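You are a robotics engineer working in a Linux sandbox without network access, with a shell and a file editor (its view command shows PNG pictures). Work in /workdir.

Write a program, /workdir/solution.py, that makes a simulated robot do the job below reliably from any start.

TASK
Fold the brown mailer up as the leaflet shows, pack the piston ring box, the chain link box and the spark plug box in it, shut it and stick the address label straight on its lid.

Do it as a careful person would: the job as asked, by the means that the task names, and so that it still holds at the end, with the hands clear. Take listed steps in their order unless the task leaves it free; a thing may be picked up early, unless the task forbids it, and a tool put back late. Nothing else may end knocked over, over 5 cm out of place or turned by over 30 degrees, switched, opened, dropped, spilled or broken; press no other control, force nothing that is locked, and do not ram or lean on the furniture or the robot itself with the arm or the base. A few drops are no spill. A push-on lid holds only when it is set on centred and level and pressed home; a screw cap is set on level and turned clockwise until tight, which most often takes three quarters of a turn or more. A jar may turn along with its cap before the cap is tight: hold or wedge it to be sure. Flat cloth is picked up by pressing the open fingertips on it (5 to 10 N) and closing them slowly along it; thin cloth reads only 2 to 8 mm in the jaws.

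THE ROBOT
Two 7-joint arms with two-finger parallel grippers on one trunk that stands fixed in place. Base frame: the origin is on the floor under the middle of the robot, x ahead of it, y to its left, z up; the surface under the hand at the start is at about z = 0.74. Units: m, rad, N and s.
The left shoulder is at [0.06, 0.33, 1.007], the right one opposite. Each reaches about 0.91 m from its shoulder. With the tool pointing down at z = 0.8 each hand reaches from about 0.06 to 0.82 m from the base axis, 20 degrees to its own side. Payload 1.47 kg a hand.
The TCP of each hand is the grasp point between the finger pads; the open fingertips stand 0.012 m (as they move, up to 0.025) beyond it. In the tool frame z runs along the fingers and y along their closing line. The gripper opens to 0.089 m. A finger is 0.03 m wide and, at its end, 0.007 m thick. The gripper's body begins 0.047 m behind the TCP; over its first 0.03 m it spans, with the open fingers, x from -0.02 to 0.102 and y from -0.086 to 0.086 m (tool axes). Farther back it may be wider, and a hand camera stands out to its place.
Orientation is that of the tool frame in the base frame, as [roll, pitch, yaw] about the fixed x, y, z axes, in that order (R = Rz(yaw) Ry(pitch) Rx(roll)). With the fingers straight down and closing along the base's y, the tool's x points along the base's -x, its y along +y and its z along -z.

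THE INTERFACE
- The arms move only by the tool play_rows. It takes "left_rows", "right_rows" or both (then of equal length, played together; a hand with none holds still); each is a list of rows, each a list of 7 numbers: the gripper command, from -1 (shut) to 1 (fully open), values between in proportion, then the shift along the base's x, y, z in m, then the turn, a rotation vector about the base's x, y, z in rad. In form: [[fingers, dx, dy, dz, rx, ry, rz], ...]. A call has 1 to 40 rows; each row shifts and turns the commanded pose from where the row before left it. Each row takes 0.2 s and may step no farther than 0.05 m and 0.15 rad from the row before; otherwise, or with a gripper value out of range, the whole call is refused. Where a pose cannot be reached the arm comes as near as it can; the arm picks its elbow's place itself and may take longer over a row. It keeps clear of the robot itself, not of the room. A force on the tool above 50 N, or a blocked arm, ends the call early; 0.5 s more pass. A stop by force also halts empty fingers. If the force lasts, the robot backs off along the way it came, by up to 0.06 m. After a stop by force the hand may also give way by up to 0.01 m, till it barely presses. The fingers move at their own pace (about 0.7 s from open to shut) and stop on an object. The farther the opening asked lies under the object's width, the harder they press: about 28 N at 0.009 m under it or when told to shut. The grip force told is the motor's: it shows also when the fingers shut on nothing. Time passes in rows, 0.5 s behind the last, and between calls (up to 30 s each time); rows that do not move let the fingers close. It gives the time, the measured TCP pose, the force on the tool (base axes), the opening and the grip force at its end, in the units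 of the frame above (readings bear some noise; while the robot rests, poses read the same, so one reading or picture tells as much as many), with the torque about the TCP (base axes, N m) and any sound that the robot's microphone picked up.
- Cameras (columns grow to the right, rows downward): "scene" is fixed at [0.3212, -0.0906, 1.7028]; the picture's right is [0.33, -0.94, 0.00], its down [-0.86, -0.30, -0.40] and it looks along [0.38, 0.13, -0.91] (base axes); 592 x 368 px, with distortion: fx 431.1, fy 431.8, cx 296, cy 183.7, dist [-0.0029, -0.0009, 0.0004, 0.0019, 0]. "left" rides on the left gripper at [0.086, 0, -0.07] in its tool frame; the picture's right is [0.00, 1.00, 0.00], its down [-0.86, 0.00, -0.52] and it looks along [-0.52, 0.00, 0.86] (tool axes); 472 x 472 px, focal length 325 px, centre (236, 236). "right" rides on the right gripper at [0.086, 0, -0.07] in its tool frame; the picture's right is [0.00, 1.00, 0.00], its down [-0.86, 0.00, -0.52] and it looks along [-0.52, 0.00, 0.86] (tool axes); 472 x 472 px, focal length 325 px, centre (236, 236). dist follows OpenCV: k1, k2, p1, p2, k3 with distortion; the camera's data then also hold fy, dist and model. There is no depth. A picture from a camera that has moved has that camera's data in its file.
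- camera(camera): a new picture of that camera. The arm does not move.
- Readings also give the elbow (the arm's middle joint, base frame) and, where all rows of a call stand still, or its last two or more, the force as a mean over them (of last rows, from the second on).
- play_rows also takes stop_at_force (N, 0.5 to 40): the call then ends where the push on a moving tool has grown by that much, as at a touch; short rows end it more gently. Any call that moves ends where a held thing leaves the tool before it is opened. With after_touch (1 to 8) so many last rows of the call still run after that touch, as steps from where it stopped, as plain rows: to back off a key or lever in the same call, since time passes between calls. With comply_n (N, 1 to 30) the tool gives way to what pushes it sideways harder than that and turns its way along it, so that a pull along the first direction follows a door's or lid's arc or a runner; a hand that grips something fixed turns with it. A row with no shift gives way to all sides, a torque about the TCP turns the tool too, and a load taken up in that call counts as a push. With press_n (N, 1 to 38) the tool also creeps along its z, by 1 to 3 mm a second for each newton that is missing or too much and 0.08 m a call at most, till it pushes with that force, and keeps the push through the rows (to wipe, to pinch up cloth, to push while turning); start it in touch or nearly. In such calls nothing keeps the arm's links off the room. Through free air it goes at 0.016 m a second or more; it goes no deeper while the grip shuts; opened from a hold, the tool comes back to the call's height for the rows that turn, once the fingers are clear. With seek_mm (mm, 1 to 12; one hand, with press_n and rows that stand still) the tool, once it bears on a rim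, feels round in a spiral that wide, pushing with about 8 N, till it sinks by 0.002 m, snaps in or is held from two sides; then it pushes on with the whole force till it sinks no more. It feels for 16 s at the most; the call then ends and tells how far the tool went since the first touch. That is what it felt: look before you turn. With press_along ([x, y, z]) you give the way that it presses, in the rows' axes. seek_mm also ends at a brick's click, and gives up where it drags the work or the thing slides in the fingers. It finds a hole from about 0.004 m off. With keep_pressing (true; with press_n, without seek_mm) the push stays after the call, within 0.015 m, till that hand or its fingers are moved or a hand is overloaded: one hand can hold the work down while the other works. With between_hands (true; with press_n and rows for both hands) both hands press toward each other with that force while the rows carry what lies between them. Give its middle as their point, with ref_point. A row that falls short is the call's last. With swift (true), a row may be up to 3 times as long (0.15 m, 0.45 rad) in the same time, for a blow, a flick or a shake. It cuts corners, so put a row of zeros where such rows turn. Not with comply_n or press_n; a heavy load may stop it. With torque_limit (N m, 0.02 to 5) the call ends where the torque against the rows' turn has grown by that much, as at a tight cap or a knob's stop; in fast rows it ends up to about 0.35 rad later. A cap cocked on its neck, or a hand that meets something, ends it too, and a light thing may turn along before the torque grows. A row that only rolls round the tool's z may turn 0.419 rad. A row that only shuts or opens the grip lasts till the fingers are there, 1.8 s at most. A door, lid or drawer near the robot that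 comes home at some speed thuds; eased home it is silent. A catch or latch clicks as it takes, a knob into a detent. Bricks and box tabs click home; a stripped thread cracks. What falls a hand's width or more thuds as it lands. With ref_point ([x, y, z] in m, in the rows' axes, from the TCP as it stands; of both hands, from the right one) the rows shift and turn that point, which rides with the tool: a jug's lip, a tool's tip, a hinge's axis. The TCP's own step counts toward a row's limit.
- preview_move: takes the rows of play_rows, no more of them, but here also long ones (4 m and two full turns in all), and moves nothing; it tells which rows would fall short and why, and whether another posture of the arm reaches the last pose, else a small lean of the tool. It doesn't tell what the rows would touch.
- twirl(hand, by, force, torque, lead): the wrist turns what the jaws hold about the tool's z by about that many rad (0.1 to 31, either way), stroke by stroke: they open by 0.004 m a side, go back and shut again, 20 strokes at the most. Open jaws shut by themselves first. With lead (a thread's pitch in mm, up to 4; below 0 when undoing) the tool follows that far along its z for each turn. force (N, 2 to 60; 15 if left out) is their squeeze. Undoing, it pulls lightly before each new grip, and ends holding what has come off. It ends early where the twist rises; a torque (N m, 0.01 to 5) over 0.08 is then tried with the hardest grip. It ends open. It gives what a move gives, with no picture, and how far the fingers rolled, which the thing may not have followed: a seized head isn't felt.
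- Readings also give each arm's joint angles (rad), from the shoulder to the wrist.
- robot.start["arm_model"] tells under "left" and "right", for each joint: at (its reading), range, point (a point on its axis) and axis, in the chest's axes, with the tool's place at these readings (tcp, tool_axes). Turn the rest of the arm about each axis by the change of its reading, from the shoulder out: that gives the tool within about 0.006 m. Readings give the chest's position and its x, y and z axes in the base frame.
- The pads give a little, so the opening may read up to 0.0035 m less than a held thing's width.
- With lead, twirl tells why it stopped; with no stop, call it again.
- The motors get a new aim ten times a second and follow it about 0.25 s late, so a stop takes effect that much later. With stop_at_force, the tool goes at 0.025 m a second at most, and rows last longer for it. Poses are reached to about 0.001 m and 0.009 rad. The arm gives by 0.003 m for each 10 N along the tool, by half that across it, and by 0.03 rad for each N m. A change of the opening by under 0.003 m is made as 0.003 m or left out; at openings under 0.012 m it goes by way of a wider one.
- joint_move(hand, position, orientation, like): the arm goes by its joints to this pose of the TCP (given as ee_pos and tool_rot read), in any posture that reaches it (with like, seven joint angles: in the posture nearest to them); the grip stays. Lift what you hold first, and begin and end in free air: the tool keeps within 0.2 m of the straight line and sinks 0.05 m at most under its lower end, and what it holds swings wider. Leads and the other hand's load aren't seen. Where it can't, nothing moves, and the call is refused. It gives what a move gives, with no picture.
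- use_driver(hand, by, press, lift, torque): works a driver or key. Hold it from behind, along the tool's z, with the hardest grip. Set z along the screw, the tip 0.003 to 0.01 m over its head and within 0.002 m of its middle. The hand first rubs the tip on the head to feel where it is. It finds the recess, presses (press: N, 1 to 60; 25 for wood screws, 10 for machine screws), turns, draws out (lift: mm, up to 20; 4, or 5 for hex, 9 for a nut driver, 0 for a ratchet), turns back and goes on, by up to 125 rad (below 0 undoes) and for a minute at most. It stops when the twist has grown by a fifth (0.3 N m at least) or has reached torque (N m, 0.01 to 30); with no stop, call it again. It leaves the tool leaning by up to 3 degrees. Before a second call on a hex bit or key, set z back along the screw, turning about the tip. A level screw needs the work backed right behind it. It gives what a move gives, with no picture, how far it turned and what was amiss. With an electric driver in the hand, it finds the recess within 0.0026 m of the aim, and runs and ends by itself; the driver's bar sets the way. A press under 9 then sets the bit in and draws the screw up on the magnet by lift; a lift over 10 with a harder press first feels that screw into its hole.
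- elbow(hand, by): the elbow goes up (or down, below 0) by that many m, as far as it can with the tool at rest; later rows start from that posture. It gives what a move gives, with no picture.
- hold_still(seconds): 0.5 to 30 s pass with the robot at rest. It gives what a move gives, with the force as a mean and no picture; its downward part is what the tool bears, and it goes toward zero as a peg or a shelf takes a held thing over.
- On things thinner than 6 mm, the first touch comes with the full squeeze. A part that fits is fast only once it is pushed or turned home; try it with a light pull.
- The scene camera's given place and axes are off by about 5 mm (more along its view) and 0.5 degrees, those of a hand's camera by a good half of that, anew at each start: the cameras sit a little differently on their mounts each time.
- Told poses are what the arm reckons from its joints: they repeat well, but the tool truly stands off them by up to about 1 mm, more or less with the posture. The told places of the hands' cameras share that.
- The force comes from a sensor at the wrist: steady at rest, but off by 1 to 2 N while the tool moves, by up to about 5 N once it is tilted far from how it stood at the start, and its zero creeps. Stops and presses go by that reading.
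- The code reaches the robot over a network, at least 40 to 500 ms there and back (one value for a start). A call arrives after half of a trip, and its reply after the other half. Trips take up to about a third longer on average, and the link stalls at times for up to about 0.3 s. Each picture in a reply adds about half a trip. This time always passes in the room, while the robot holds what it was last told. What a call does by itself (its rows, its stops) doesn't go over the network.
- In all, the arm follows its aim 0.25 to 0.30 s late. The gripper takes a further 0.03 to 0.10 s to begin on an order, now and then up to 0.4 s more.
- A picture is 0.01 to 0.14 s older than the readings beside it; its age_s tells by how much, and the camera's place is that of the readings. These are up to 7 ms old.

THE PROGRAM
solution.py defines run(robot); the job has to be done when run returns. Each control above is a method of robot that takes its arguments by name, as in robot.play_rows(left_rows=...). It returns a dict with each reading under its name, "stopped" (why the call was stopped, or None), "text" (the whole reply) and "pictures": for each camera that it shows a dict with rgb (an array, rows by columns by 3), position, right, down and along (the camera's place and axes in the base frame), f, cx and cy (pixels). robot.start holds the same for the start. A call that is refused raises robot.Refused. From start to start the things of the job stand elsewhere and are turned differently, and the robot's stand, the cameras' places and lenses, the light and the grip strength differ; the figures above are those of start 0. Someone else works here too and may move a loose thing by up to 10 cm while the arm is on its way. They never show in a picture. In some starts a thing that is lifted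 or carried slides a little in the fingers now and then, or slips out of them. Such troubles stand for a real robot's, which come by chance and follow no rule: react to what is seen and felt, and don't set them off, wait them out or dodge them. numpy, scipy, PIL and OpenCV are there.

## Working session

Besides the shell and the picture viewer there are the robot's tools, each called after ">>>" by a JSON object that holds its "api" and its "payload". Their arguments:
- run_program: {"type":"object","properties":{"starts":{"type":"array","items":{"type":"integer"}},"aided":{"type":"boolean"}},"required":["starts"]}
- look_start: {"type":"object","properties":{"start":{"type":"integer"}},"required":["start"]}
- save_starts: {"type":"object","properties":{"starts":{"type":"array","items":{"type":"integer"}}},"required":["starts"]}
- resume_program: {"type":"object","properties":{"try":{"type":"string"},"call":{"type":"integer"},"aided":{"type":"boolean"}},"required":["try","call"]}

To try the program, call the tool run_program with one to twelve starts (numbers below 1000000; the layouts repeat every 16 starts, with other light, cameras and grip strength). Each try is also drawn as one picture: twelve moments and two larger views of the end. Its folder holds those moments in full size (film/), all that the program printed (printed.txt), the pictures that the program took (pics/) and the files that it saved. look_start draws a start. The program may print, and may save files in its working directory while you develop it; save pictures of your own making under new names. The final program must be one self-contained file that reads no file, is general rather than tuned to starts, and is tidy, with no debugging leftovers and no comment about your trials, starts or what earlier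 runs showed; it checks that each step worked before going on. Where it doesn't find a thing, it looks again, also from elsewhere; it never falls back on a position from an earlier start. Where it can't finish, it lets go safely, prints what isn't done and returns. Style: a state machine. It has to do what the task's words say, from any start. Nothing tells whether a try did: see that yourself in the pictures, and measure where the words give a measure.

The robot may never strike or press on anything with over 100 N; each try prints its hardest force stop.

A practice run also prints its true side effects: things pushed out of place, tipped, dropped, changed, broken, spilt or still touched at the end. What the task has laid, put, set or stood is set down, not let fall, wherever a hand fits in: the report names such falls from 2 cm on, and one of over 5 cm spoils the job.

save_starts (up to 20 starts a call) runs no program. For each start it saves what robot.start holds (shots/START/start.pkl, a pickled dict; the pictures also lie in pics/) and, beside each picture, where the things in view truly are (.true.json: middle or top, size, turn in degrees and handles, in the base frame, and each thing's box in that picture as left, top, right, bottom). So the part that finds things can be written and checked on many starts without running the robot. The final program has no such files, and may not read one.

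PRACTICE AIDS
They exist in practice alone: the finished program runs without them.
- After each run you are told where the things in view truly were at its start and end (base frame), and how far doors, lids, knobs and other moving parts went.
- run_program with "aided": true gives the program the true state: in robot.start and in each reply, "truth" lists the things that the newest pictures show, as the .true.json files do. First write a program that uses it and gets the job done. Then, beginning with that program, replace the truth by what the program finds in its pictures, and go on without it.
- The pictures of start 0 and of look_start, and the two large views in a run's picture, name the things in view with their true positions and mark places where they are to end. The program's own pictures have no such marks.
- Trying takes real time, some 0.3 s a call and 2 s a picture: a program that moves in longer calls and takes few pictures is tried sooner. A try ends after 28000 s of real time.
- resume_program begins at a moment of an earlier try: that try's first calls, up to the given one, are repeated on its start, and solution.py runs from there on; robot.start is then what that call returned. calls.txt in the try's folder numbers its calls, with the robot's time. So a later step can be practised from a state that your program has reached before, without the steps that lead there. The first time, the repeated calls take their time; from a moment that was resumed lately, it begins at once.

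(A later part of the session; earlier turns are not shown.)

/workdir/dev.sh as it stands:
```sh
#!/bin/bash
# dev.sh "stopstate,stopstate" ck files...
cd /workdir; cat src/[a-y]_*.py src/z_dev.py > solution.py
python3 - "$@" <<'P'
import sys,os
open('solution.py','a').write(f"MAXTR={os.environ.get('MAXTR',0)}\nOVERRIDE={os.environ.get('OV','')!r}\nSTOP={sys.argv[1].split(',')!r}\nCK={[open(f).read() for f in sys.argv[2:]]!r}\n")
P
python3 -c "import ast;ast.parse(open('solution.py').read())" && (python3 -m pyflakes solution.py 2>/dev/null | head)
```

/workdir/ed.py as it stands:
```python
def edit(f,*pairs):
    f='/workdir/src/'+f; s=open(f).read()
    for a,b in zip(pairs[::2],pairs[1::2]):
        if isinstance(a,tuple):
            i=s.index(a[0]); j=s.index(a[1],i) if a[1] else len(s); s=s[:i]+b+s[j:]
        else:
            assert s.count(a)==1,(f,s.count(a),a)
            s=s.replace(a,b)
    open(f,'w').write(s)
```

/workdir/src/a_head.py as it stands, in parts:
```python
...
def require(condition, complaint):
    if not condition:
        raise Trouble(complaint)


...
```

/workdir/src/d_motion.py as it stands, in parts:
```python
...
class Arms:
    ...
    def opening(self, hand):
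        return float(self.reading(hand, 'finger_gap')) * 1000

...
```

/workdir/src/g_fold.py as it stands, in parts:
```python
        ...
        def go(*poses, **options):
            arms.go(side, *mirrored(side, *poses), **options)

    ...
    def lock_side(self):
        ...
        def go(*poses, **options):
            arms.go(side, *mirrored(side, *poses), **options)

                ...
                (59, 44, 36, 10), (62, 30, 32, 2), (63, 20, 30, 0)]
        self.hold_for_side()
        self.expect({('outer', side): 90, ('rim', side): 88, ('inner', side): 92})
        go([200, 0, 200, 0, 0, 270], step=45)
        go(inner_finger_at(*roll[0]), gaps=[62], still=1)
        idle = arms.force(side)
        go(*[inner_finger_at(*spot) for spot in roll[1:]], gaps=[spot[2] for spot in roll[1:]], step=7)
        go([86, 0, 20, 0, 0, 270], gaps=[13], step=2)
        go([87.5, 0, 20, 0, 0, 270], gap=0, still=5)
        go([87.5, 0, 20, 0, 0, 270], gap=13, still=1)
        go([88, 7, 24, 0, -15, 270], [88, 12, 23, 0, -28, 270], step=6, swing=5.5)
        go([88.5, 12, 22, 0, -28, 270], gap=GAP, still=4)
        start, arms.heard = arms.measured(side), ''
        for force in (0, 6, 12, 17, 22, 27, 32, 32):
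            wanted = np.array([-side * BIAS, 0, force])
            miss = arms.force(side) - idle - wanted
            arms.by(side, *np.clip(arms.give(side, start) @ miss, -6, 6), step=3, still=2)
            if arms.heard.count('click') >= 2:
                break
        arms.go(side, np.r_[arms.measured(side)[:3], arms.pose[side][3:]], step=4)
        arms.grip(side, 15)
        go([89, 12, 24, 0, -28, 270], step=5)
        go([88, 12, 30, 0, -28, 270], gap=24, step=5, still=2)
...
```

```bash
cd /workdir; cat src/i_shut.py src/j_label.py src/k_main.py src/z_dev.py
```

```text
    # Shutting

    def lid_angle(self):
        """How far the lid leans over the mailer from upright."""
        return self.folds['back'] + self.folds['lid'] - 90

    def hold_front(self, hand):
        arms = self.arms
        arms.go(hand, *mirrored(hand, [140, -60, 170, 25, 0, 0], [70, -54, 110, 40, 0, 0]), gap=24, step=40)
        blocked = arms.go(hand, *mirrored(hand, FRONT_GRIP), step=5, stop_at_force=8)
        require(not blocked and arms.grip(hand, 0) > 1, 'the front wall is not between the jaws')

    def free_front(self, hand):
        self.arms.grip(hand, 14)
        self.arms.go(hand, *mirrored(hand, [30, -56, 80, 40, 0, 0], [30, -85, 90, 40, 0, 0], [130, -85, 130, 30, 0, 0]),
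                     step=15)

    def shift_mailer(self):
        """Takes the folded mailer back to its working place by its front wall."""
        self.hold_front(RIGHT)
        self.arms.work_at(self.goal)
        self.arms.go(RIGHT, FRONT_GRIP, step=6, swing=2, still=2)
        self.free_front(RIGHT)
        self.place = self.goal.copy()
        self.review()
        return self.next_step()

    def hold_lid(self, hand):
        """Takes the tuck flap from above, and stands the lid upright by it."""
        arms, angle = self.arms, self.lid_angle()

        def at(angle, y=0, z=0):
            return mirrored(hand, np.r_[on_lid(angle, 28 if hand == RIGHT else 15, 123.4, 0) + [0, y, z], 0, 0, 0])[0]

        self.expect({'lid': -8})
        arms.go(hand, *mirrored(hand, [130, 20, 250, 0, 0, 0]), arms.pulled_in(hand, at(angle, 0, 70)), gap=WIDE_OPEN)
        arms.go(hand, at(angle, angle / 4, -4), step=20)
        arms.go(hand, at(angle / 3, 0, -9), at(0, 0, -4), gaps=[70, 30], step=10)
        arms.go(hand, at(0), gap=0, still=5)
        require(arms.opening(hand) > 1, 'the tuck flap is not between the jaws')

    def fold_wing(self):
        arms, side = self.arms, self.side

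        def go(*poses, **options):
            arms.go(side, *mirrored(side, *poses), **options)

        self.hold_front(side)
        self.hold_lid(-side)
        self.free_front(side)
        self.expect({('wing', side): 95})
        go([190, 20, 150, 35, -5, 0], [180, 85, 130, 35, -5, 0], wing_push(0, -5, 22), gap=0)
        go(*[wing_push(*stop) for stop in ((0, -5), (30, -8), (60, -18), (90, -28), (120, -30), (140, -30), (157, -30))],
           step=7)
        arms.wait(8)
        go(wing_push(120, -30), wing_push(90, -30), wing_push(70, -30, 10), [190, 0, 140, 35, -15, 0], step=10)
        arms.by(-side, 0, 6, 0, gap=60, still=4)
        arms.by(-side, 0, 0, 62, step=20)
        self.review()
        require(self.folds['wing', side] > 85, 'a wing stands out')
        return self.next_step()

    def shut(self):
        """Creases the tuck flap, then draws the lid down by it and steers it in behind the front wall.

        The flap is creased to less than a right angle, so that its spring holds the lid shut. The near fingertip of
        the right hand leads the flap, the far one presses the lid home, and the left hand backs the mailer.
        """
        arms, gap = self.arms, 46

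        def leading(lid, flap, lean):
            corner = 4.8 * np.clip((90 - lid - flap - lean) / 10 + 0.5, 0, 1)
            return one_finger_at(on_flap(lid, flap, 39) + [0, corner, 0], -1, gap, lean)

        def pressing(lid, gap, lean):
            return one_finger_at(on_lid(lid, 15, 68, -CARD / 2), 1, gap, lean)

        self.hold_front(LEFT)
        self.hold_lid(RIGHT)
        self.expect({'lid': 91, 'tuck': 88})
        arms.go(RIGHT, *[flap_grip(*stop) for stop in ((-12, 12), (-25, 35), (-35, 60), (-39, 85), (-40, 104))],
                step=10, swing=6.5, still=1)
        arms.go(RIGHT, flap_grip(-37, 85), flap_grip(-30, 60), swing=6.5)
        arms.go(RIGHT, flap_grip(-28, 56), gap=40, still=3)
        arms.go(RIGHT, flap_grip(-28, 56, 70), step=20)
        arms.go(RIGHT, leading(-22, 54, 0) + [0, 10, 40, 0, 0, 0], gap=gap, swing=6.5)
        arms.go(RIGHT, leading(-24, 52, 0) + [0, 3, 3, 0, 0, 0], step=10)
        arms.go(RIGHT, leading(-12, 62, 0), leading(-5, 82, 0), step=6, still=1)
        self.free_front(LEFT)
        arms.go(LEFT, [-190, -60, 170, 0, 0, 180], [-190, 90, 170, 0, 0, 90], gap=WIDE_OPEN)
        arms.go(RIGHT, leading(10, 84, -12), leading(22, 84, -24), leading(35, 84, -35), step=8, still=1)
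        arms.go(LEFT, [0, 95, 120, 0, 0, 90], [0, 80, 25, 0, 0, 90], [0, 71, 25, 0, 0, 90], step=20)
        arms.track(RIGHT, *[leading(*stop) for stop in ((40, 98, -35), (45, 110, -35), (55, 110, -35), (61, 110, -33),
                                                        (66, 110, -30))], step=5)
        arms.go(RIGHT, pressing(70, gap, -24), step=4, still=1)
        arms.go(RIGHT, pressing(74, 60, -20), gaps=[60], step=4, still=1)
        arms.go(LEFT, [0, 95, 40, 0, 0, 90], [-190, 95, 120, 0, 0, 90])
        arms.go(RIGHT, pressing(77, 70, -5), pressing(80, WIDE_OPEN, 0), gaps=[70, WIDE_OPEN], step=4, still=1)
        for lid in (88, 93, 96, 99):
            arms.go(RIGHT, pressing(lid, WIDE_OPEN, 0), step=4, still=1)
            if arms.force(RIGHT)[2] > 15:
                break
        arms.wait(15)
        arms.by(RIGHT, 0, 0, 30, step=3)
        self.review()
        require(self.lid_angle() > 84, 'the lid does not stay shut')
        self.done.add('shut')
        self.settle({'tuck': 88, ('wing', LEFT): 92, ('wing', RIGHT): 92})
        return self.next_step()

    # Labelling

    def take_label(self):
        """Pinches the label's free edge at its right corner, and peels it off by rolling the hand."""
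        arms, x, lean = self.arms, LABEL_GRIP[0], -66
        for attempt in range(4):
            arms.work_at(self.label)
            arms.go(RIGHT, arms.pulled_in(RIGHT, [x, -50, 200, 0, -10, 0]), gap=22, step=40, still=1)
            arms.straighten(RIGHT)
            place = self.see(RIGHT, 'white', block((*LABEL_SIZE, 0), FEEDER_HEIGHT), self.label, 120,
                             ['grey', 'dark', 'table'], FEEDER_HEIGHT)
            if place is None:
                self.find_label()
                continue
            moved, self.label = norm(place[:2] - self.label[:2]), np.r_[place[:2], wrap(place[2], 180)]
            if moved < 15:
                break
        else:
            raise Trouble('the label is not seen on its feeder')
        arms.work_at(self.label)
        grip = np.array([x, -16, FEEDER_HEIGHT + 2.7, 0, lean, 0])
        arms.go(RIGHT, [x, -60, 140, 0, lean, 0], [x, -48, FEEDER_HEIGHT - 1, 0, lean, 0])
        arms.go(RIGHT, [x, -17, FEEDER_HEIGHT - 1, 0, lean, 0], step=8, still=1)
        arms.go(RIGHT, grip, gaps=[8], step=2)
        arms.grip(RIGHT, 0)

        def peeled(shift, lift, roll):
            return pose_of(grip[:3] + [shift, 0, lift], turned(0, -roll, 0) @ tool_axes(grip), 0)

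        arms.go(RIGHT, peeled(0, 2.5, 3), peeled(-1, 10, 12), peeled(-4, 25, 30), step=2, swing=2.9)
        self.done.add('label taken')
        arms.go(RIGHT, peeled(-8, 50, 30), peeled(-8, 80, 20), peeled(-8, 90, 0), step=7)
        return 'lay_label'

    def lay_label(self):
        """Measures the label in the jaws, lays its far edge on the lid and lowers the rest."""
        arms, lean = self.arms, -55
        reach = LABEL_SIZE[1] / 2 - LABEL_GRIP[1]

        def laying(angle, above=0, slip=np.zeros(3)):
            tip = np.r_[LABEL_ON_LID, LID_TOP] + [LABEL_GRIP[0], LABEL_SIZE[1] / 2 - reach * cos(angle),
                                                  reach * sin(angle) + above]
            axes = tool_axes([0, 0, 0, 0, lean, 0]) @ turned(0, slip[2], 0)
            return pose_of(tip - axes[:, [0, 2]] @ slip[:2], axes, 0)

        self.home(LEFT)
        self.look(LEFT)
        arms.go(RIGHT, laying(90 + lean, 50), step=25)
        for spot in ([-40, -10, 190, -20, 0, 180], [-60, 20, 220, -10, 0, 180], None):
            if spot is None:
                self.done.discard('label taken')
                raise Trouble('the label is not in the jaws')
            arms.go(LEFT, spot, gap=0, still=1)
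            hand, view = moved_pose(arms.measured(RIGHT), self.place), self.view(LEFT)
            slip, unsure, met = fit([view], lambda values: held_label(hand, values), np.zeros(4), [8, 8, 8, 2], 'white',
                                    ['card', 'table', 'dark'], (24, 12, 6, 3))
            if met > 0.4 and unsure[2] < 1:
                break
        if self.look(LEFT) > 6:
            arms.go(LEFT, spot)
        arms.go(RIGHT, laying(90 + lean, 3, slip), step=10)
        arms.go(RIGHT, *[laying(angle, 0, slip) for angle in (90 + lean, 25, 15, 7)], step=4, still=1)
        self.done.add('label laid')
        arms.go(LEFT, [0, 15, 100, -30, 0, 180], [0, 15, LID_TOP + 6, -30, 0, 180], step=15)
        arms.go(LEFT, [0, 15, LID_TOP - 2, -30, 0, 180], step=3, still=3)
        arms.go(RIGHT, laying(7, 3, slip), gap=10, still=3)
        arms.by(RIGHT, 0, -30, 0, step=4)
        arms.go(RIGHT, [150, -70, 150, 0, -30, 0])
        arms.go(LEFT, [0, 15, 100, -30, 0, 180], step=10)
        return 'smooth_label'

    def smooth_label(self):
        """Dabs the label down all over, from its far edge on, and looks how it lies."""
        arms = self.arms
        self.review()
        for y in (24, 0, -24):
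            for x in (-30, 0, 30):
                spot = np.add(LABEL_ON_LID, (x, y))
                arms.go(LEFT, [*spot, LID_TOP + 22, 0, 0, 180], [*spot, LID_TOP + 6, 0, 0, 180], gap=0, step=25, still=1)
                arms.by(LEFT, 0, 0, -22, step=2.5, stop_at_force=6)
                arms.go(LEFT, [*spot, LID_TOP + 22, 0, 0, 180], step=8)
        self.review()
        arms.go(LEFT, [-10, 0, 170, 0, 0, 180], still=1)
        label = self.see(LEFT, 'white', block((*LABEL_SIZE, 0), LID_TOP), np.r_[to_world(self.place, LABEL_ON_LID), self.place[2]],
                         60, ['card'], LID_TOP)
        self.home()
        require(label is not None, 'the label is not seen on the lid')
        if abs(wrap(label[2] - self.place[2], 180)) > 5:
            print('The label has come to lie crooked.')
        if self.lid_angle() < 84:
            print('The lid has come up again.')
        self.done.add('labelled')
        return None

    # Choosing the step, and getting over troubles

    def next_step(self):
        """The first step that is still to be done, going by the last look."""
        done = self.done
        if self.ground is None:
            return 'survey'
        if 'label laid' in done:
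            return 'smooth_label'
        if 'shut' in done:
            return 'lay_label' if 'label taken' in done else 'take_label'
        if self.astray():
            return 'shift_mailer' if 'folded' in done else 'clear_table'
        for step in ('front_wall', 'back_wall'):
            if step not in done:
                return step
        for self.side in (RIGHT, LEFT):
            for step in ('ears', 'side_wall', 'lock_side'):
                if (step, self.side) not in done:
                    return step
        if not done >= set(BOXES):
            return 'pack'
        for self.side in (RIGHT, LEFT):
            if self.folds.get(('wing', self.side), 0) < 85:
                return 'fold_wing'
        return 'shut'

    def back_off(self):
        """Takes the hands out of the work the way they went in; what they carry stays in their jaws."""
        arms = self.arms
        carrying = {LEFT: self.still_carried(), RIGHT: 'label taken' in self.done and 'label laid' not in self.done}
        for hand in sorted(SIDES, key=lambda hand: hand == self.holder):
            arms.sync(hand)
            if not carrying[hand] and arms.gap[hand] < 1 < arms.opening(hand) or hand == RIGHT and 'label laid' in self.done:
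                arms.grip(hand, 16)
            pose = arms.pose[hand]
            if pose[2] < 230:
                back = np.r_[pose[:3] - 40 * tool_axes(pose)[:, 2], pose[3:]]
                arms.go(hand, back, arms.pulled_in(hand, np.r_[back[:2], max(back[2], 120), back[3:]]), step=10)
        self.holder, arms.pressing = None, set()

    def recover(self):
        """Frees the hands and looks at everything anew."""
        self.back_off()
        if self.ground is None:
            return 'survey'
        if self.still_carried():
            self.arms.work_at(self.place)
            if abs(self.arms.pose[LEFT][0]) < 150 and abs(self.arms.pose[LEFT][1]) < 80:
                self.arms.go(LEFT, [-250, -10, 120, 0, 0, self.arms.pose[LEFT][5]])
            self.park()
        if 'label taken' in self.done and 'label laid' not in self.done:
            return 'lay_label'
        self.review()
        if 'folded' in self.done:
            for name in [name for name in self.boxes if self.inside(name)]:
                self.done.add(name)
                self.boxes.pop(name)
        return self.next_step()

    def give_up(self):
        try:
            self.back_off()
            self.step_aside()
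        except Trouble as trouble:
            print(f'The hands could not be taken away: {trouble}.')
        steps = {'folded': 'folding the mailer', **{name: f'packing the {name}' for name in BOXES},
                 'shut': 'shutting the mailer', 'labelled': 'sticking the label on'}
        print('Not done:', ', '.join(words for step, words in steps.items() if step not in self.done))

    def run(self, state='survey'):
        visits = Counter()
        while state:
            visits[state] += 1
            if visits[state] > 10:
                return self.give_up()
            try:
                state = getattr(self, state)()
            except Trouble as trouble:
                print(f'{state}: {trouble}')
                state = 'recover'


def run(robot):
    Job(robot).run()

import pickle, base64, sys, zlib, traceback, time
np.set_printoptions(precision=1,suppress=True,linewidth=200)
TR=open('trace.txt','w'); T={}; NC=[0]; LAST={}
def tplace(t): return np.r_[from_base(t['centre'])[:2],wrap(t['yaw']+90)]
SH={'front wall':'front','back wall':'back','lid':'lid','tuck flap':'tuck'}
for s_,n_ in NAME.items():
    for a_,b_ in(('front ear','front ear'),('back ear','back ear'),('lid wing','wing'),('outer wall','outer'),('wall top','rim'),('inner wall','inner')): SH[n_+' '+a_]=(b_,s_)
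def sh(k): return k[:2].upper() if isinstance(k,str) else 'LR'[k[1]>0]+k[0][:2]
def tfolds(): return {SH[k[13:]]:t['now'] for k,t in T.items() if k[13:] in SH and 'now' in t}
def f0(v): return ' '.join(f'{x:.0f}' for x in v)
def f1(v): return ' '.join(f'{x:.1f}' for x in v)
def tr(*a): print(*a,file=TR,flush=True)
class Spy:
    def __init__(s,robot): s.r=robot; s.start=robot.start; s.Refused=robot.Refused; s.note(robot.start)
    def note(s,r):
        for t in r.get('truth') or []: T[t['name']]=t
    def __getattr__(s,k):
        def f(**kw):
            NC[0]+=1; r=getattr(s.r,k)(**kw); s.note(r); return r
        return f
def where():
    fs=[f for f in traceback.extract_stack()[:-2] if f.name not in('call','play','go','by','run','<module>','_run_code','run_path','_run_module_as_main','_run_module_code','look2','push','<listcomp>')]
    return '/'.join(f'{f.name[:9]}:{f.lineno}' for f in fs[-2:])
_call=Arms.call
def call2(s,c,**kw):
    st=_call(s,c,**kw); H=lambda h:f"{'LR'[h>0]}[{f0(s.measured(h)[:3])}|{f0(s.force(h))}|g{s.opening(h):.1f}{'/%.0f'%s.reading(h,'finger_force') if 1<s.opening(h) and s.reading(h,'finger_force')>2 else ''}]"
    m=tplace(T['brown mailer']) if 'brown mailer' in T else s.frame; d=np.r_[to_local(s.frame,m[:2]),m[2]-s.frame[2],T.get('brown mailer',{}).get('tilt',0)]
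    tr(NC[0],f"t{s.reply['t']:.0f}",where(),H(LEFT),H(RIGHT),'M',f0(d),*[f'{sh(k)}={a:.0f}' for k,a in sorted(tfolds().items(),key=lambda e:sh(e[0])) if abs(a-LAST.get(k,0))>1.5 and not LAST.update({k:a})],st[:60],*re.findall(r'heard.*|[^\n]*out of reach[^\n]*',s.reply['text']),c if c=='joint_move' else '')
    return st
Arms.call=call2
_look=Job.look
def look2(s,*h,**kw):
    t0=time.process_time()
    try: return _look(s,*h,**kw)
    finally:
        tf=tfolds(); tr('  LOOK',h,'err',f1(s.place-tplace(T['brown mailer'])) if T else '',*[f"{sh(k)}={a:.0f}/{tf.get(k,np.nan):.0f}" for k,a in s.folds.items() if k not in s.fixed],f'cpu{time.process_time()-t0:.1f}')
Job.look=look2
KEYS=('cameras','place','goal','label','ground','folds','fixed','boxes','loose','done','side','holder','carried')
def dump(j,state):
    d={k:getattr(j,k) for k in KEYS}; d['cameras']={k:vars(c) for k,c in j.cameras.items()}; d['ground']=j.ground and {'edge':j.ground.edge,'distance':np.round(j.ground.distance).astype(np.int16)}
    d['arms']={k:v for k,v in vars(j.arms).items() if k not in('robot','reply')}; d['state']=state; d['n']=NC[0]; d['t']=j.arms.reply['t']; d['p']=j.arms.reply['left_ee_pos']+j.arms.reply['right_ee_pos']; d['T']=T
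    open(f'ck_{NC[0]:04d}_{state}.b64','wb').write(base64.b64encode(zlib.compress(pickle.dumps(d))))
def restore(j,st):
    ds=[pickle.loads(zlib.decompress(base64.b64decode(b))) for b in CK]; d=min(ds,key=lambda d:abs(d['t']-st['t'])+1000*abs(np.array(d['p'])-np.r_[st['left_ee_pos'],st['right_ee_pos']]).sum())
    for k in KEYS: setattr(j,k,d.get(k,getattr(j,k)))
    for k,v in d['cameras'].items(): j.cameras[k]=Camera(); vars(j.cameras[k]).update(v)
    j.ground=Ground.__new__(Ground); vars(j.ground).update(d['ground']); vars(j.arms).update(d['arms']); NC[0]=d['n']; T.update({**d['T'],**T}); return d['state']
_see=Job.see
def see2(s,hand,kind,*a):
    p=_see(s,hand,kind,*a); n={'white':'address label',**{c:n for n,(c,_) in BOXES.items()}}[kind]
    tr('  SEE',n,'None' if p is None else f1(p),'err',f1(np.r_[(p-tplace(T[n]))[:2],wrap(p[2]-tplace(T[n])[2],90)]) if p is not None and n in T else '')
    return p
Job.see=see2
_fit=fit
def fit(views,build,guess,spread,kind,*a):
    r=_fit(views,build,guess,spread,kind,*a)
    if kind=='white': tr('  FIT',f1(r[0]),'unsure',f1(r[1]),f'met {r[2]:.2f}')
    return r
def run(robot):
    global JOB
    robot=Spy(robot); JOB=j=Job(robot); state=restore(j,robot.start) if robot.start['t']>1 else 'survey'; log=[]
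    if OVERRIDE: exec(OVERRIDE,globals(),{'j':j}); state=getattr(j,'forced',state)
    visits=Counter(); troubles=0
    while state and state not in STOP and visits[state]<10 and troubles<=MAXTR:
        visits[state]+=1; tr('STATE',state,NC[0],j.side)
        try: new=getattr(j,state)()
        except Trouble as e: log.append(f'{state}@{NC[0]}:{str(e)[:60]}'); tr('TROUBLE',e); new='recover'; troubles+=1
        if state in('survey','clear_table') and j.ground: tr('goal',j.goal,'edge',j.ground.edge,f1(j.arms.table.values()),*[f0(p) for p in j.boxes.values()])
        state=new; dump(j,state)
    tr('END',state,NC[0])
    print(*log[-6:],'END',state,NC[0],sep='; ')
```

```bash
cd /workdir; ls runs | tail -8; nproc
```

```text
084_start13
084_start2
084_start3
085_start0
086_start0
086_start13
086_start2
087_start0
2
```

```bash
cd /workdir; cat src/c_vision.py
```

```text
# Vision

# Log ratios of red and of blue to green, against those of the table.
HUES = {'table': (0, 0), 'grey': (0.22, 0.12), 'card': (0.39, -0.14), 'red': (0.85, -0.02), 'blue': (-0.12, 0.55),
        'yellow': (0.42, -0.58)}
KINDS = [*HUES, 'white', 'dark']


class Camera:
    """What is learnt about one camera: the table's colour in its pictures and the error of its mount."""

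    def __init__(self):
        self.tint, self.mount = None, np.zeros(6)

    def kinds(self, rgb):
        """The index into KINDS of each pixel."""
        log = np.log(cv2.GaussianBlur(rgb, (0, 0), 0.7) + 4)
        hue, light = log[..., [0, 2]] - log[..., [1]], log.mean(-1)
        if self.tint is None:
            green = np.where((abs(hue[..., 0] - hue[..., 1]) < 0.3) & (light > 3.6), hue.sum(-1), 9)
            self.tint = np.median(np.dstack([hue, light])[green <= np.percentile(green, 5)], 0)
        for _ in range(3):
            table = norm(hue - self.tint[:2]) < 0.07
            if table.mean() > 0.03:
                self.tint = np.r_[np.median(hue[table], 0), np.median(light[table])]
        kinds = np.argmin([norm(hue - self.tint[:2] - known) for known in HUES.values()], 0)
        grey, light = kinds == KINDS.index('grey'), light - self.tint[2]
        kinds[(grey & (light > 0.4)) | (rgb.min(-1) > 215)] = KINDS.index('white')
        kinds[(grey & (light < -0.1)) | (light < -1.2)] = KINDS.index('dark')
        return kinds


class View:
    """One picture with its camera."""

    def __init__(self, picture, camera, table):
        self.camera = camera
        self.given_position = from_base(picture['position']) - table * UP
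        self.given_axes = BASE_TO_WORLD @ np.array([picture['right'], picture['down'], picture['along']]).T
        self.focal = np.array([picture['f'], picture.get('fy', picture['f'])])
        self.centre = np.array([picture['cx'], picture['cy']]) - 0.5
        self.distortion = np.zeros(5) if picture.get('dist') is None else picture['dist']
        self.rgb = np.asarray(picture['rgb'], np.float32)
        self.kinds = camera.kinds(self.rgb)
        self.card = self.evidence('card')

    @property
    def position(self):
        return self.given_position + self.given_axes @ self.camera.mount[:3]

    def project(self, points):
        seen = (points - self.position) @ self.given_axes @ turned(*self.camera.mount[3:])
        x, y = np.moveaxis(np.clip(seen[..., :2] / np.maximum(seen[..., 2:], 1), -4, 4), -1, 0)
        k1, k2, p1, p2, k3 = self.distortion
        square = np.minimum(x * x + y * y, 3)
        radial = 1 + square * (k1 + square * (k2 + square * k3))
        return np.stack([x * radial + 2 * p1 * x * y + p2 * (square + 2 * x * x),
                         y * radial + 2 * p2 * x * y + p1 * (square + 2 * y * y)], -1) * self.focal + self.centre

    def mask(self, *kinds):
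        return np.isin(self.kinds, [KINDS.index(kind) for kind in kinds]).astype(np.float32)

    def evidence(self, kind):
        """1 where a pixel is of this kind, -1 where it is not, little where the robot may hide it."""
        if kind == 'white':
            return 2 * self.mask(kind) - 1
        return 2 * self.mask(kind) - 1 + self.mask('dark') + 0.7 * self.mask('grey', 'white')

    def share(self, points, *kinds):
        """The share of these points that show one of the kinds."""
        return float(sample(self.mask(*kinds), self.project(points)[None]).mean())


def sample(image, pixels):
    return cv2.remap(image, pixels.astype(np.float32), None, cv2.INTER_LINEAR)


def silhouette(outlines, size):
    """The mask that convex solids cover, from their corners in pixels."""
    mask = np.zeros(size, np.uint8)
    for corners in outlines:
        cv2.fillConvexPoly(mask, cv2.convexHull(np.round(corners * 8).astype(np.int32)), 1, shift=3)
    return mask


def grid(xs, ys, z=0.0):
    return np.stack(np.broadcast_arrays(np.array(xs)[None], np.array(ys)[:, None], z), -1).astype(float)


def search(view, kind, shape, near, reach, turns, cell, level=0.0):
    """The place within reach of near where the shape best matches pixels of its kind, and how well (up to 1)."""
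    half, slack = int(norm(np.vstack(shape)[:, :2]).max() / cell) + 12, int(reach / cell)
    span = np.arange(-half - slack, half + slack + 1) * cell
    evidence = sample(view.evidence(kind), view.project(grid(near[0] + span, near[1] + span, level)))
    if kind != 'card':
        evidence = cv2.morphologyEx(evidence, cv2.MORPH_CLOSE, np.ones((int(6 / cell) * 2 + 1,) * 2))
    eye, best = view.position, (None, -1.0)
    for turn in turns:
        shadows = [eye[:2] + (solid - eye)[:, :2] * (eye[2] - level) / np.maximum(eye[2] - solid[:, 2:], 20)
                   for solid in placed(shape, (*near[:2], turn))]
        inside = silhouette([(shadow - near[:2]) / cell + half for shadow in shadows], (2 * half + 1,) * 2)
        around = cv2.dilate(inside, np.ones((3, 3)), iterations=4) - inside
        pattern = inside / max(inside.sum(), 1) - around / max(around.sum(), 1)
        _, score, _, at = cv2.minMaxLoc(cv2.matchTemplate(evidence, pattern.astype(np.float32) / 2, cv2.TM_CCORR))
        if score > best[1]:
            best = np.r_[near[:2] + (np.array(at) - slack) * cell, turn], score
    return best


def outline_points(view, solids):
    """Points on the solids' joint outline, as weights on their corners, with their pixels and outward normals."""
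    pixels = view.project(np.vstack(solids))
    starts = np.cumsum([0] + [len(solid) for solid in solids])
    weights, normals = [], []
    for start, end in zip(starts, starts[1:]):
        hull = start + cv2.convexHull(pixels[start:end].astype(np.float32), returnPoints=False).ravel()
        for first, second in zip(hull, np.roll(hull, -1)):
            along = pixels[second] - pixels[first]
            count = min(int(norm(along) / 4), 60)
            if count:
                part = (np.arange(count) + 0.5) / count
                weights.append(np.zeros((count, len(pixels))))
                weights[-1][:, first], weights[-1][:, second] = 1 - part, part
                normals.append(np.tile(np.array([along[1], -along[0]]) / norm(along), (count, 1)))
    weights, normals = np.vstack(weights), np.vstack(normals)
    at = view.project(weights @ np.vstack(solids))
    covered = silhouette(np.split(pixels, starts[1:-1]), view.kinds.shape).astype(np.float32)
    keep = sample(covered, at[:, None] + normals[:, None] * np.array([[2.0], [4.0]])).max(1) < 0.5
    keep &= ((at > 4) & (at < np.array(view.kinds.shape[::-1]) - 5)).all(1)
    return weights[keep], at[keep], normals[keep]


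def edges(view, solids, kind, beyond, reach):
    """Where the picture passes from kind to one of beyond, near the outline: weights, normals and positions."""
    weights, at, normals = outline_points(view, solids)
    if not len(at):
        return weights, normals, np.zeros(0)
    offsets = np.arange(-reach - 3.5, reach + 4, 0.5)
    line = at[:, None] + offsets[:, None] * normals[:, None]
    inside, outside = (ndimage.uniform_filter1d(sample(view.mask(*kinds), line), 3) for kinds in ([kind], beyond))
    passing = np.minimum(inside[:, 2:-12], outside[:, 12:-2])
    best = np.argmax((passing > 0.8) * 100.0 - abs(offsets[7:-7]), 1)
    rows = np.arange(len(at))
    found, offset = passing[rows, best] > 0.8, offsets[7:-7][best]
    for _ in range(2):
        colours = sample(view.rgb, at[:, None] + (offset[:, None] + np.arange(-2.5, 3, 0.5))[..., None] * normals[:, None])
        colours -= colours.mean(-1, keepdims=True) * (kind != 'white')
        contrast = colours[:, :1] - colours[:, -1:]
        mix = ((colours - colours[:, -1:]) * contrast).sum(-1) / ((contrast ** 2).sum(-1) + 1)
        offset = offset + (np.clip(mix, 0, 1).sum(1) - 5.5) / 2
    return weights[found], normals[found], ((at * normals).sum(1) + offset)[found]


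def fit(views, build, guess, spread, kind, beyond, reaches=(10, 5, 3)):
    """Moves the values that build makes solids of till their outline lies on the pictures' edges.

    Returns the values, how unsure each of them is, and the share of the edges that the outline meets.
    """
    values = guess = np.array(guess, float)
    for reach in reaches:
        found = [(view, *edges(view, build(values), kind, beyond, reach)) for view in views]

        def misses(trial):
            corners = np.vstack(build(trial))
            return np.concatenate([(view.project(weights @ corners) * normals).sum(1) - positions
                                   for view, weights, normals, positions in found] + [(trial - guess) / spread])

        result = least_squares(lambda change: misses(values + change), np.zeros(len(values)), loss='cauchy',
                               f_scale=reach / 4, diff_step=1e-4, max_nfev=15)
        values = values + result.x
    met = abs(misses(values)[:-len(values)]) < 1.5
    unsure = np.sqrt(np.diag(np.linalg.inv(result.jac.T @ result.jac + 1e-6 * np.eye(len(values)))))
    return values, unsure, met.sum() / (len(met) + 3)


def agreement(views, solids):
    """How many pixels of card the solids cover in the pictures, less the others that they cover."""
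    corners, cuts = np.vstack(solids), np.cumsum([len(solid) for solid in solids])[:-1]
    return sum(float(view.card[silhouette(np.split(view.project(corners), cuts), view.card.shape) > 0].sum())
               for view in views)


def fit_mailer(views, place, folds, free, reaches=(10, 5, 3)):
    """The mailer's place and the angles of its free creases, and whether the pictures pin the place down."""
    def build(values):
        return placed(mailer_shape({**folds, **dict(zip(free, values[3:]))}), values[:3])

    values, unsure, met = fit(views, build, np.r_[place, [folds[name] for name in free]],
                              np.r_[20, 20, 10, [1.5] * len(free)], 'card', ['table'], reaches)
    return values[:3], {**folds, **dict(zip(free, values[3:]))}, met > 0.55 and unsure[:3].max() < 0.8


def scan_folds(views, place, folds, ranges):
    """Tries each crease through its range; an angle leaves the expected one only where the pictures say so."""
    expected, folds = folds, dict(folds)
    for step in (6, 2):
        for name, (low, high) in ranges.items():
            angles = np.arange(low, high + 1, step) if step == 6 else folds[name] + np.arange(-14, 15, step)
            folds[name] = max([folds[name], *angles], key=lambda angle: agreement(
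                views, placed(mailer_shape({**folds, name: angle}), place)) - 4 * abs(angle - expected[name]))
    return folds


def calibrate(views, place):
    """Finds the errors of the cameras' mounts from views of the flat mailer, and with them its place."""
    cameras, flat = list({id(view.camera): view.camera for view in views}.values()), mailer_shape({})

    def build(values):
        for camera, mount in zip(cameras, values[3:].reshape(-1, 6)):
            camera.mount = mount
        return placed(flat, values[:3])

    spread = np.r_[30, 30, 10, np.tile([1, 1, 1, 0.1, 0.1, 0.1], len(cameras))]
    values, _, met = fit(views, build, np.r_[place, np.zeros(6 * len(cameras))], spread, 'card', ['table'],
                         (12, 8, 4, 3))
    return values[:3], met


class Ground:
    """A map of the table top: where its front edge runs, and how far each spot is from things that stand on it."""

    CELL = 5.0
    XS, YS = np.arange(-700, 701, CELL), np.arange(130, 1101, CELL)

    def __init__(self, views, movable, label):
        spots = grid(self.XS, self.YS)
        bare = np.max([sample(view.mask('table'), view.project(spots)) for view in views], 0) > 0.5
        free = bare | (cv2.dilate(self.cover(movable), np.ones((7, 7))) > 0)
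        bare = ndimage.binary_opening(bare, iterations=2)[:, abs(self.XS) < 350]
        self.edge = float(np.percentile(self.YS[bare.argmax(0)[bare.any(0)]], 25))
        free[(self.YS > 165) & (self.YS < self.edge + 15)] = True
        free = ndimage.binary_closing(free, iterations=2)
        free &= self.cover(placed([prism(rectangle(-60, 60, -35, 107), 0, 1)], label)) == 0
        self.distance = ((ndimage.distance_transform_edt(free) - ndimage.distance_transform_edt(~free))
                         * self.CELL).astype(np.float32)

    def cells(self, points):
        return (np.asarray(points)[..., :2] - [self.XS[0], self.YS[0]]) / self.CELL

    def cover(self, solids):
        return silhouette([self.cells(solid) for solid in solids], (len(self.YS), len(self.XS)))

    def room(self, points, distance=None):
        """How far these points are from what stands on the table, or from what another map shows."""
        distance = self.distance if distance is None else distance
        column, row = np.moveaxis(np.round(self.cells(points)).astype(int), -1, 0)
        return distance[np.clip(row, 0, len(self.YS) - 1), np.clip(column, 0, len(self.XS) - 1)]

    def distances(self, solids):
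        """A map of the distance from these solids."""
        return ndimage.distance_transform_edt(self.cover(solids) == 0) * self.CELL
```

```bash
cd /workdir; python3 - <<'P'
from ed import edit
edit('g_fold.py',
"""        go([87.5, 0, 20, 0, 0, 270], gap=0, still=5)
""","""        go([87.5, 0, 20, 0, 0, 270], gap=0, still=5)
        require(5 < arms.opening(side) < 14, 'the side wall is not between the jaws')
""",
"gap=GAP,","gap=10.5,",
"-side * BIAS","-side * 4")
P
MAXTR=2 ./dev.sh none
```

```text
(no output)
```

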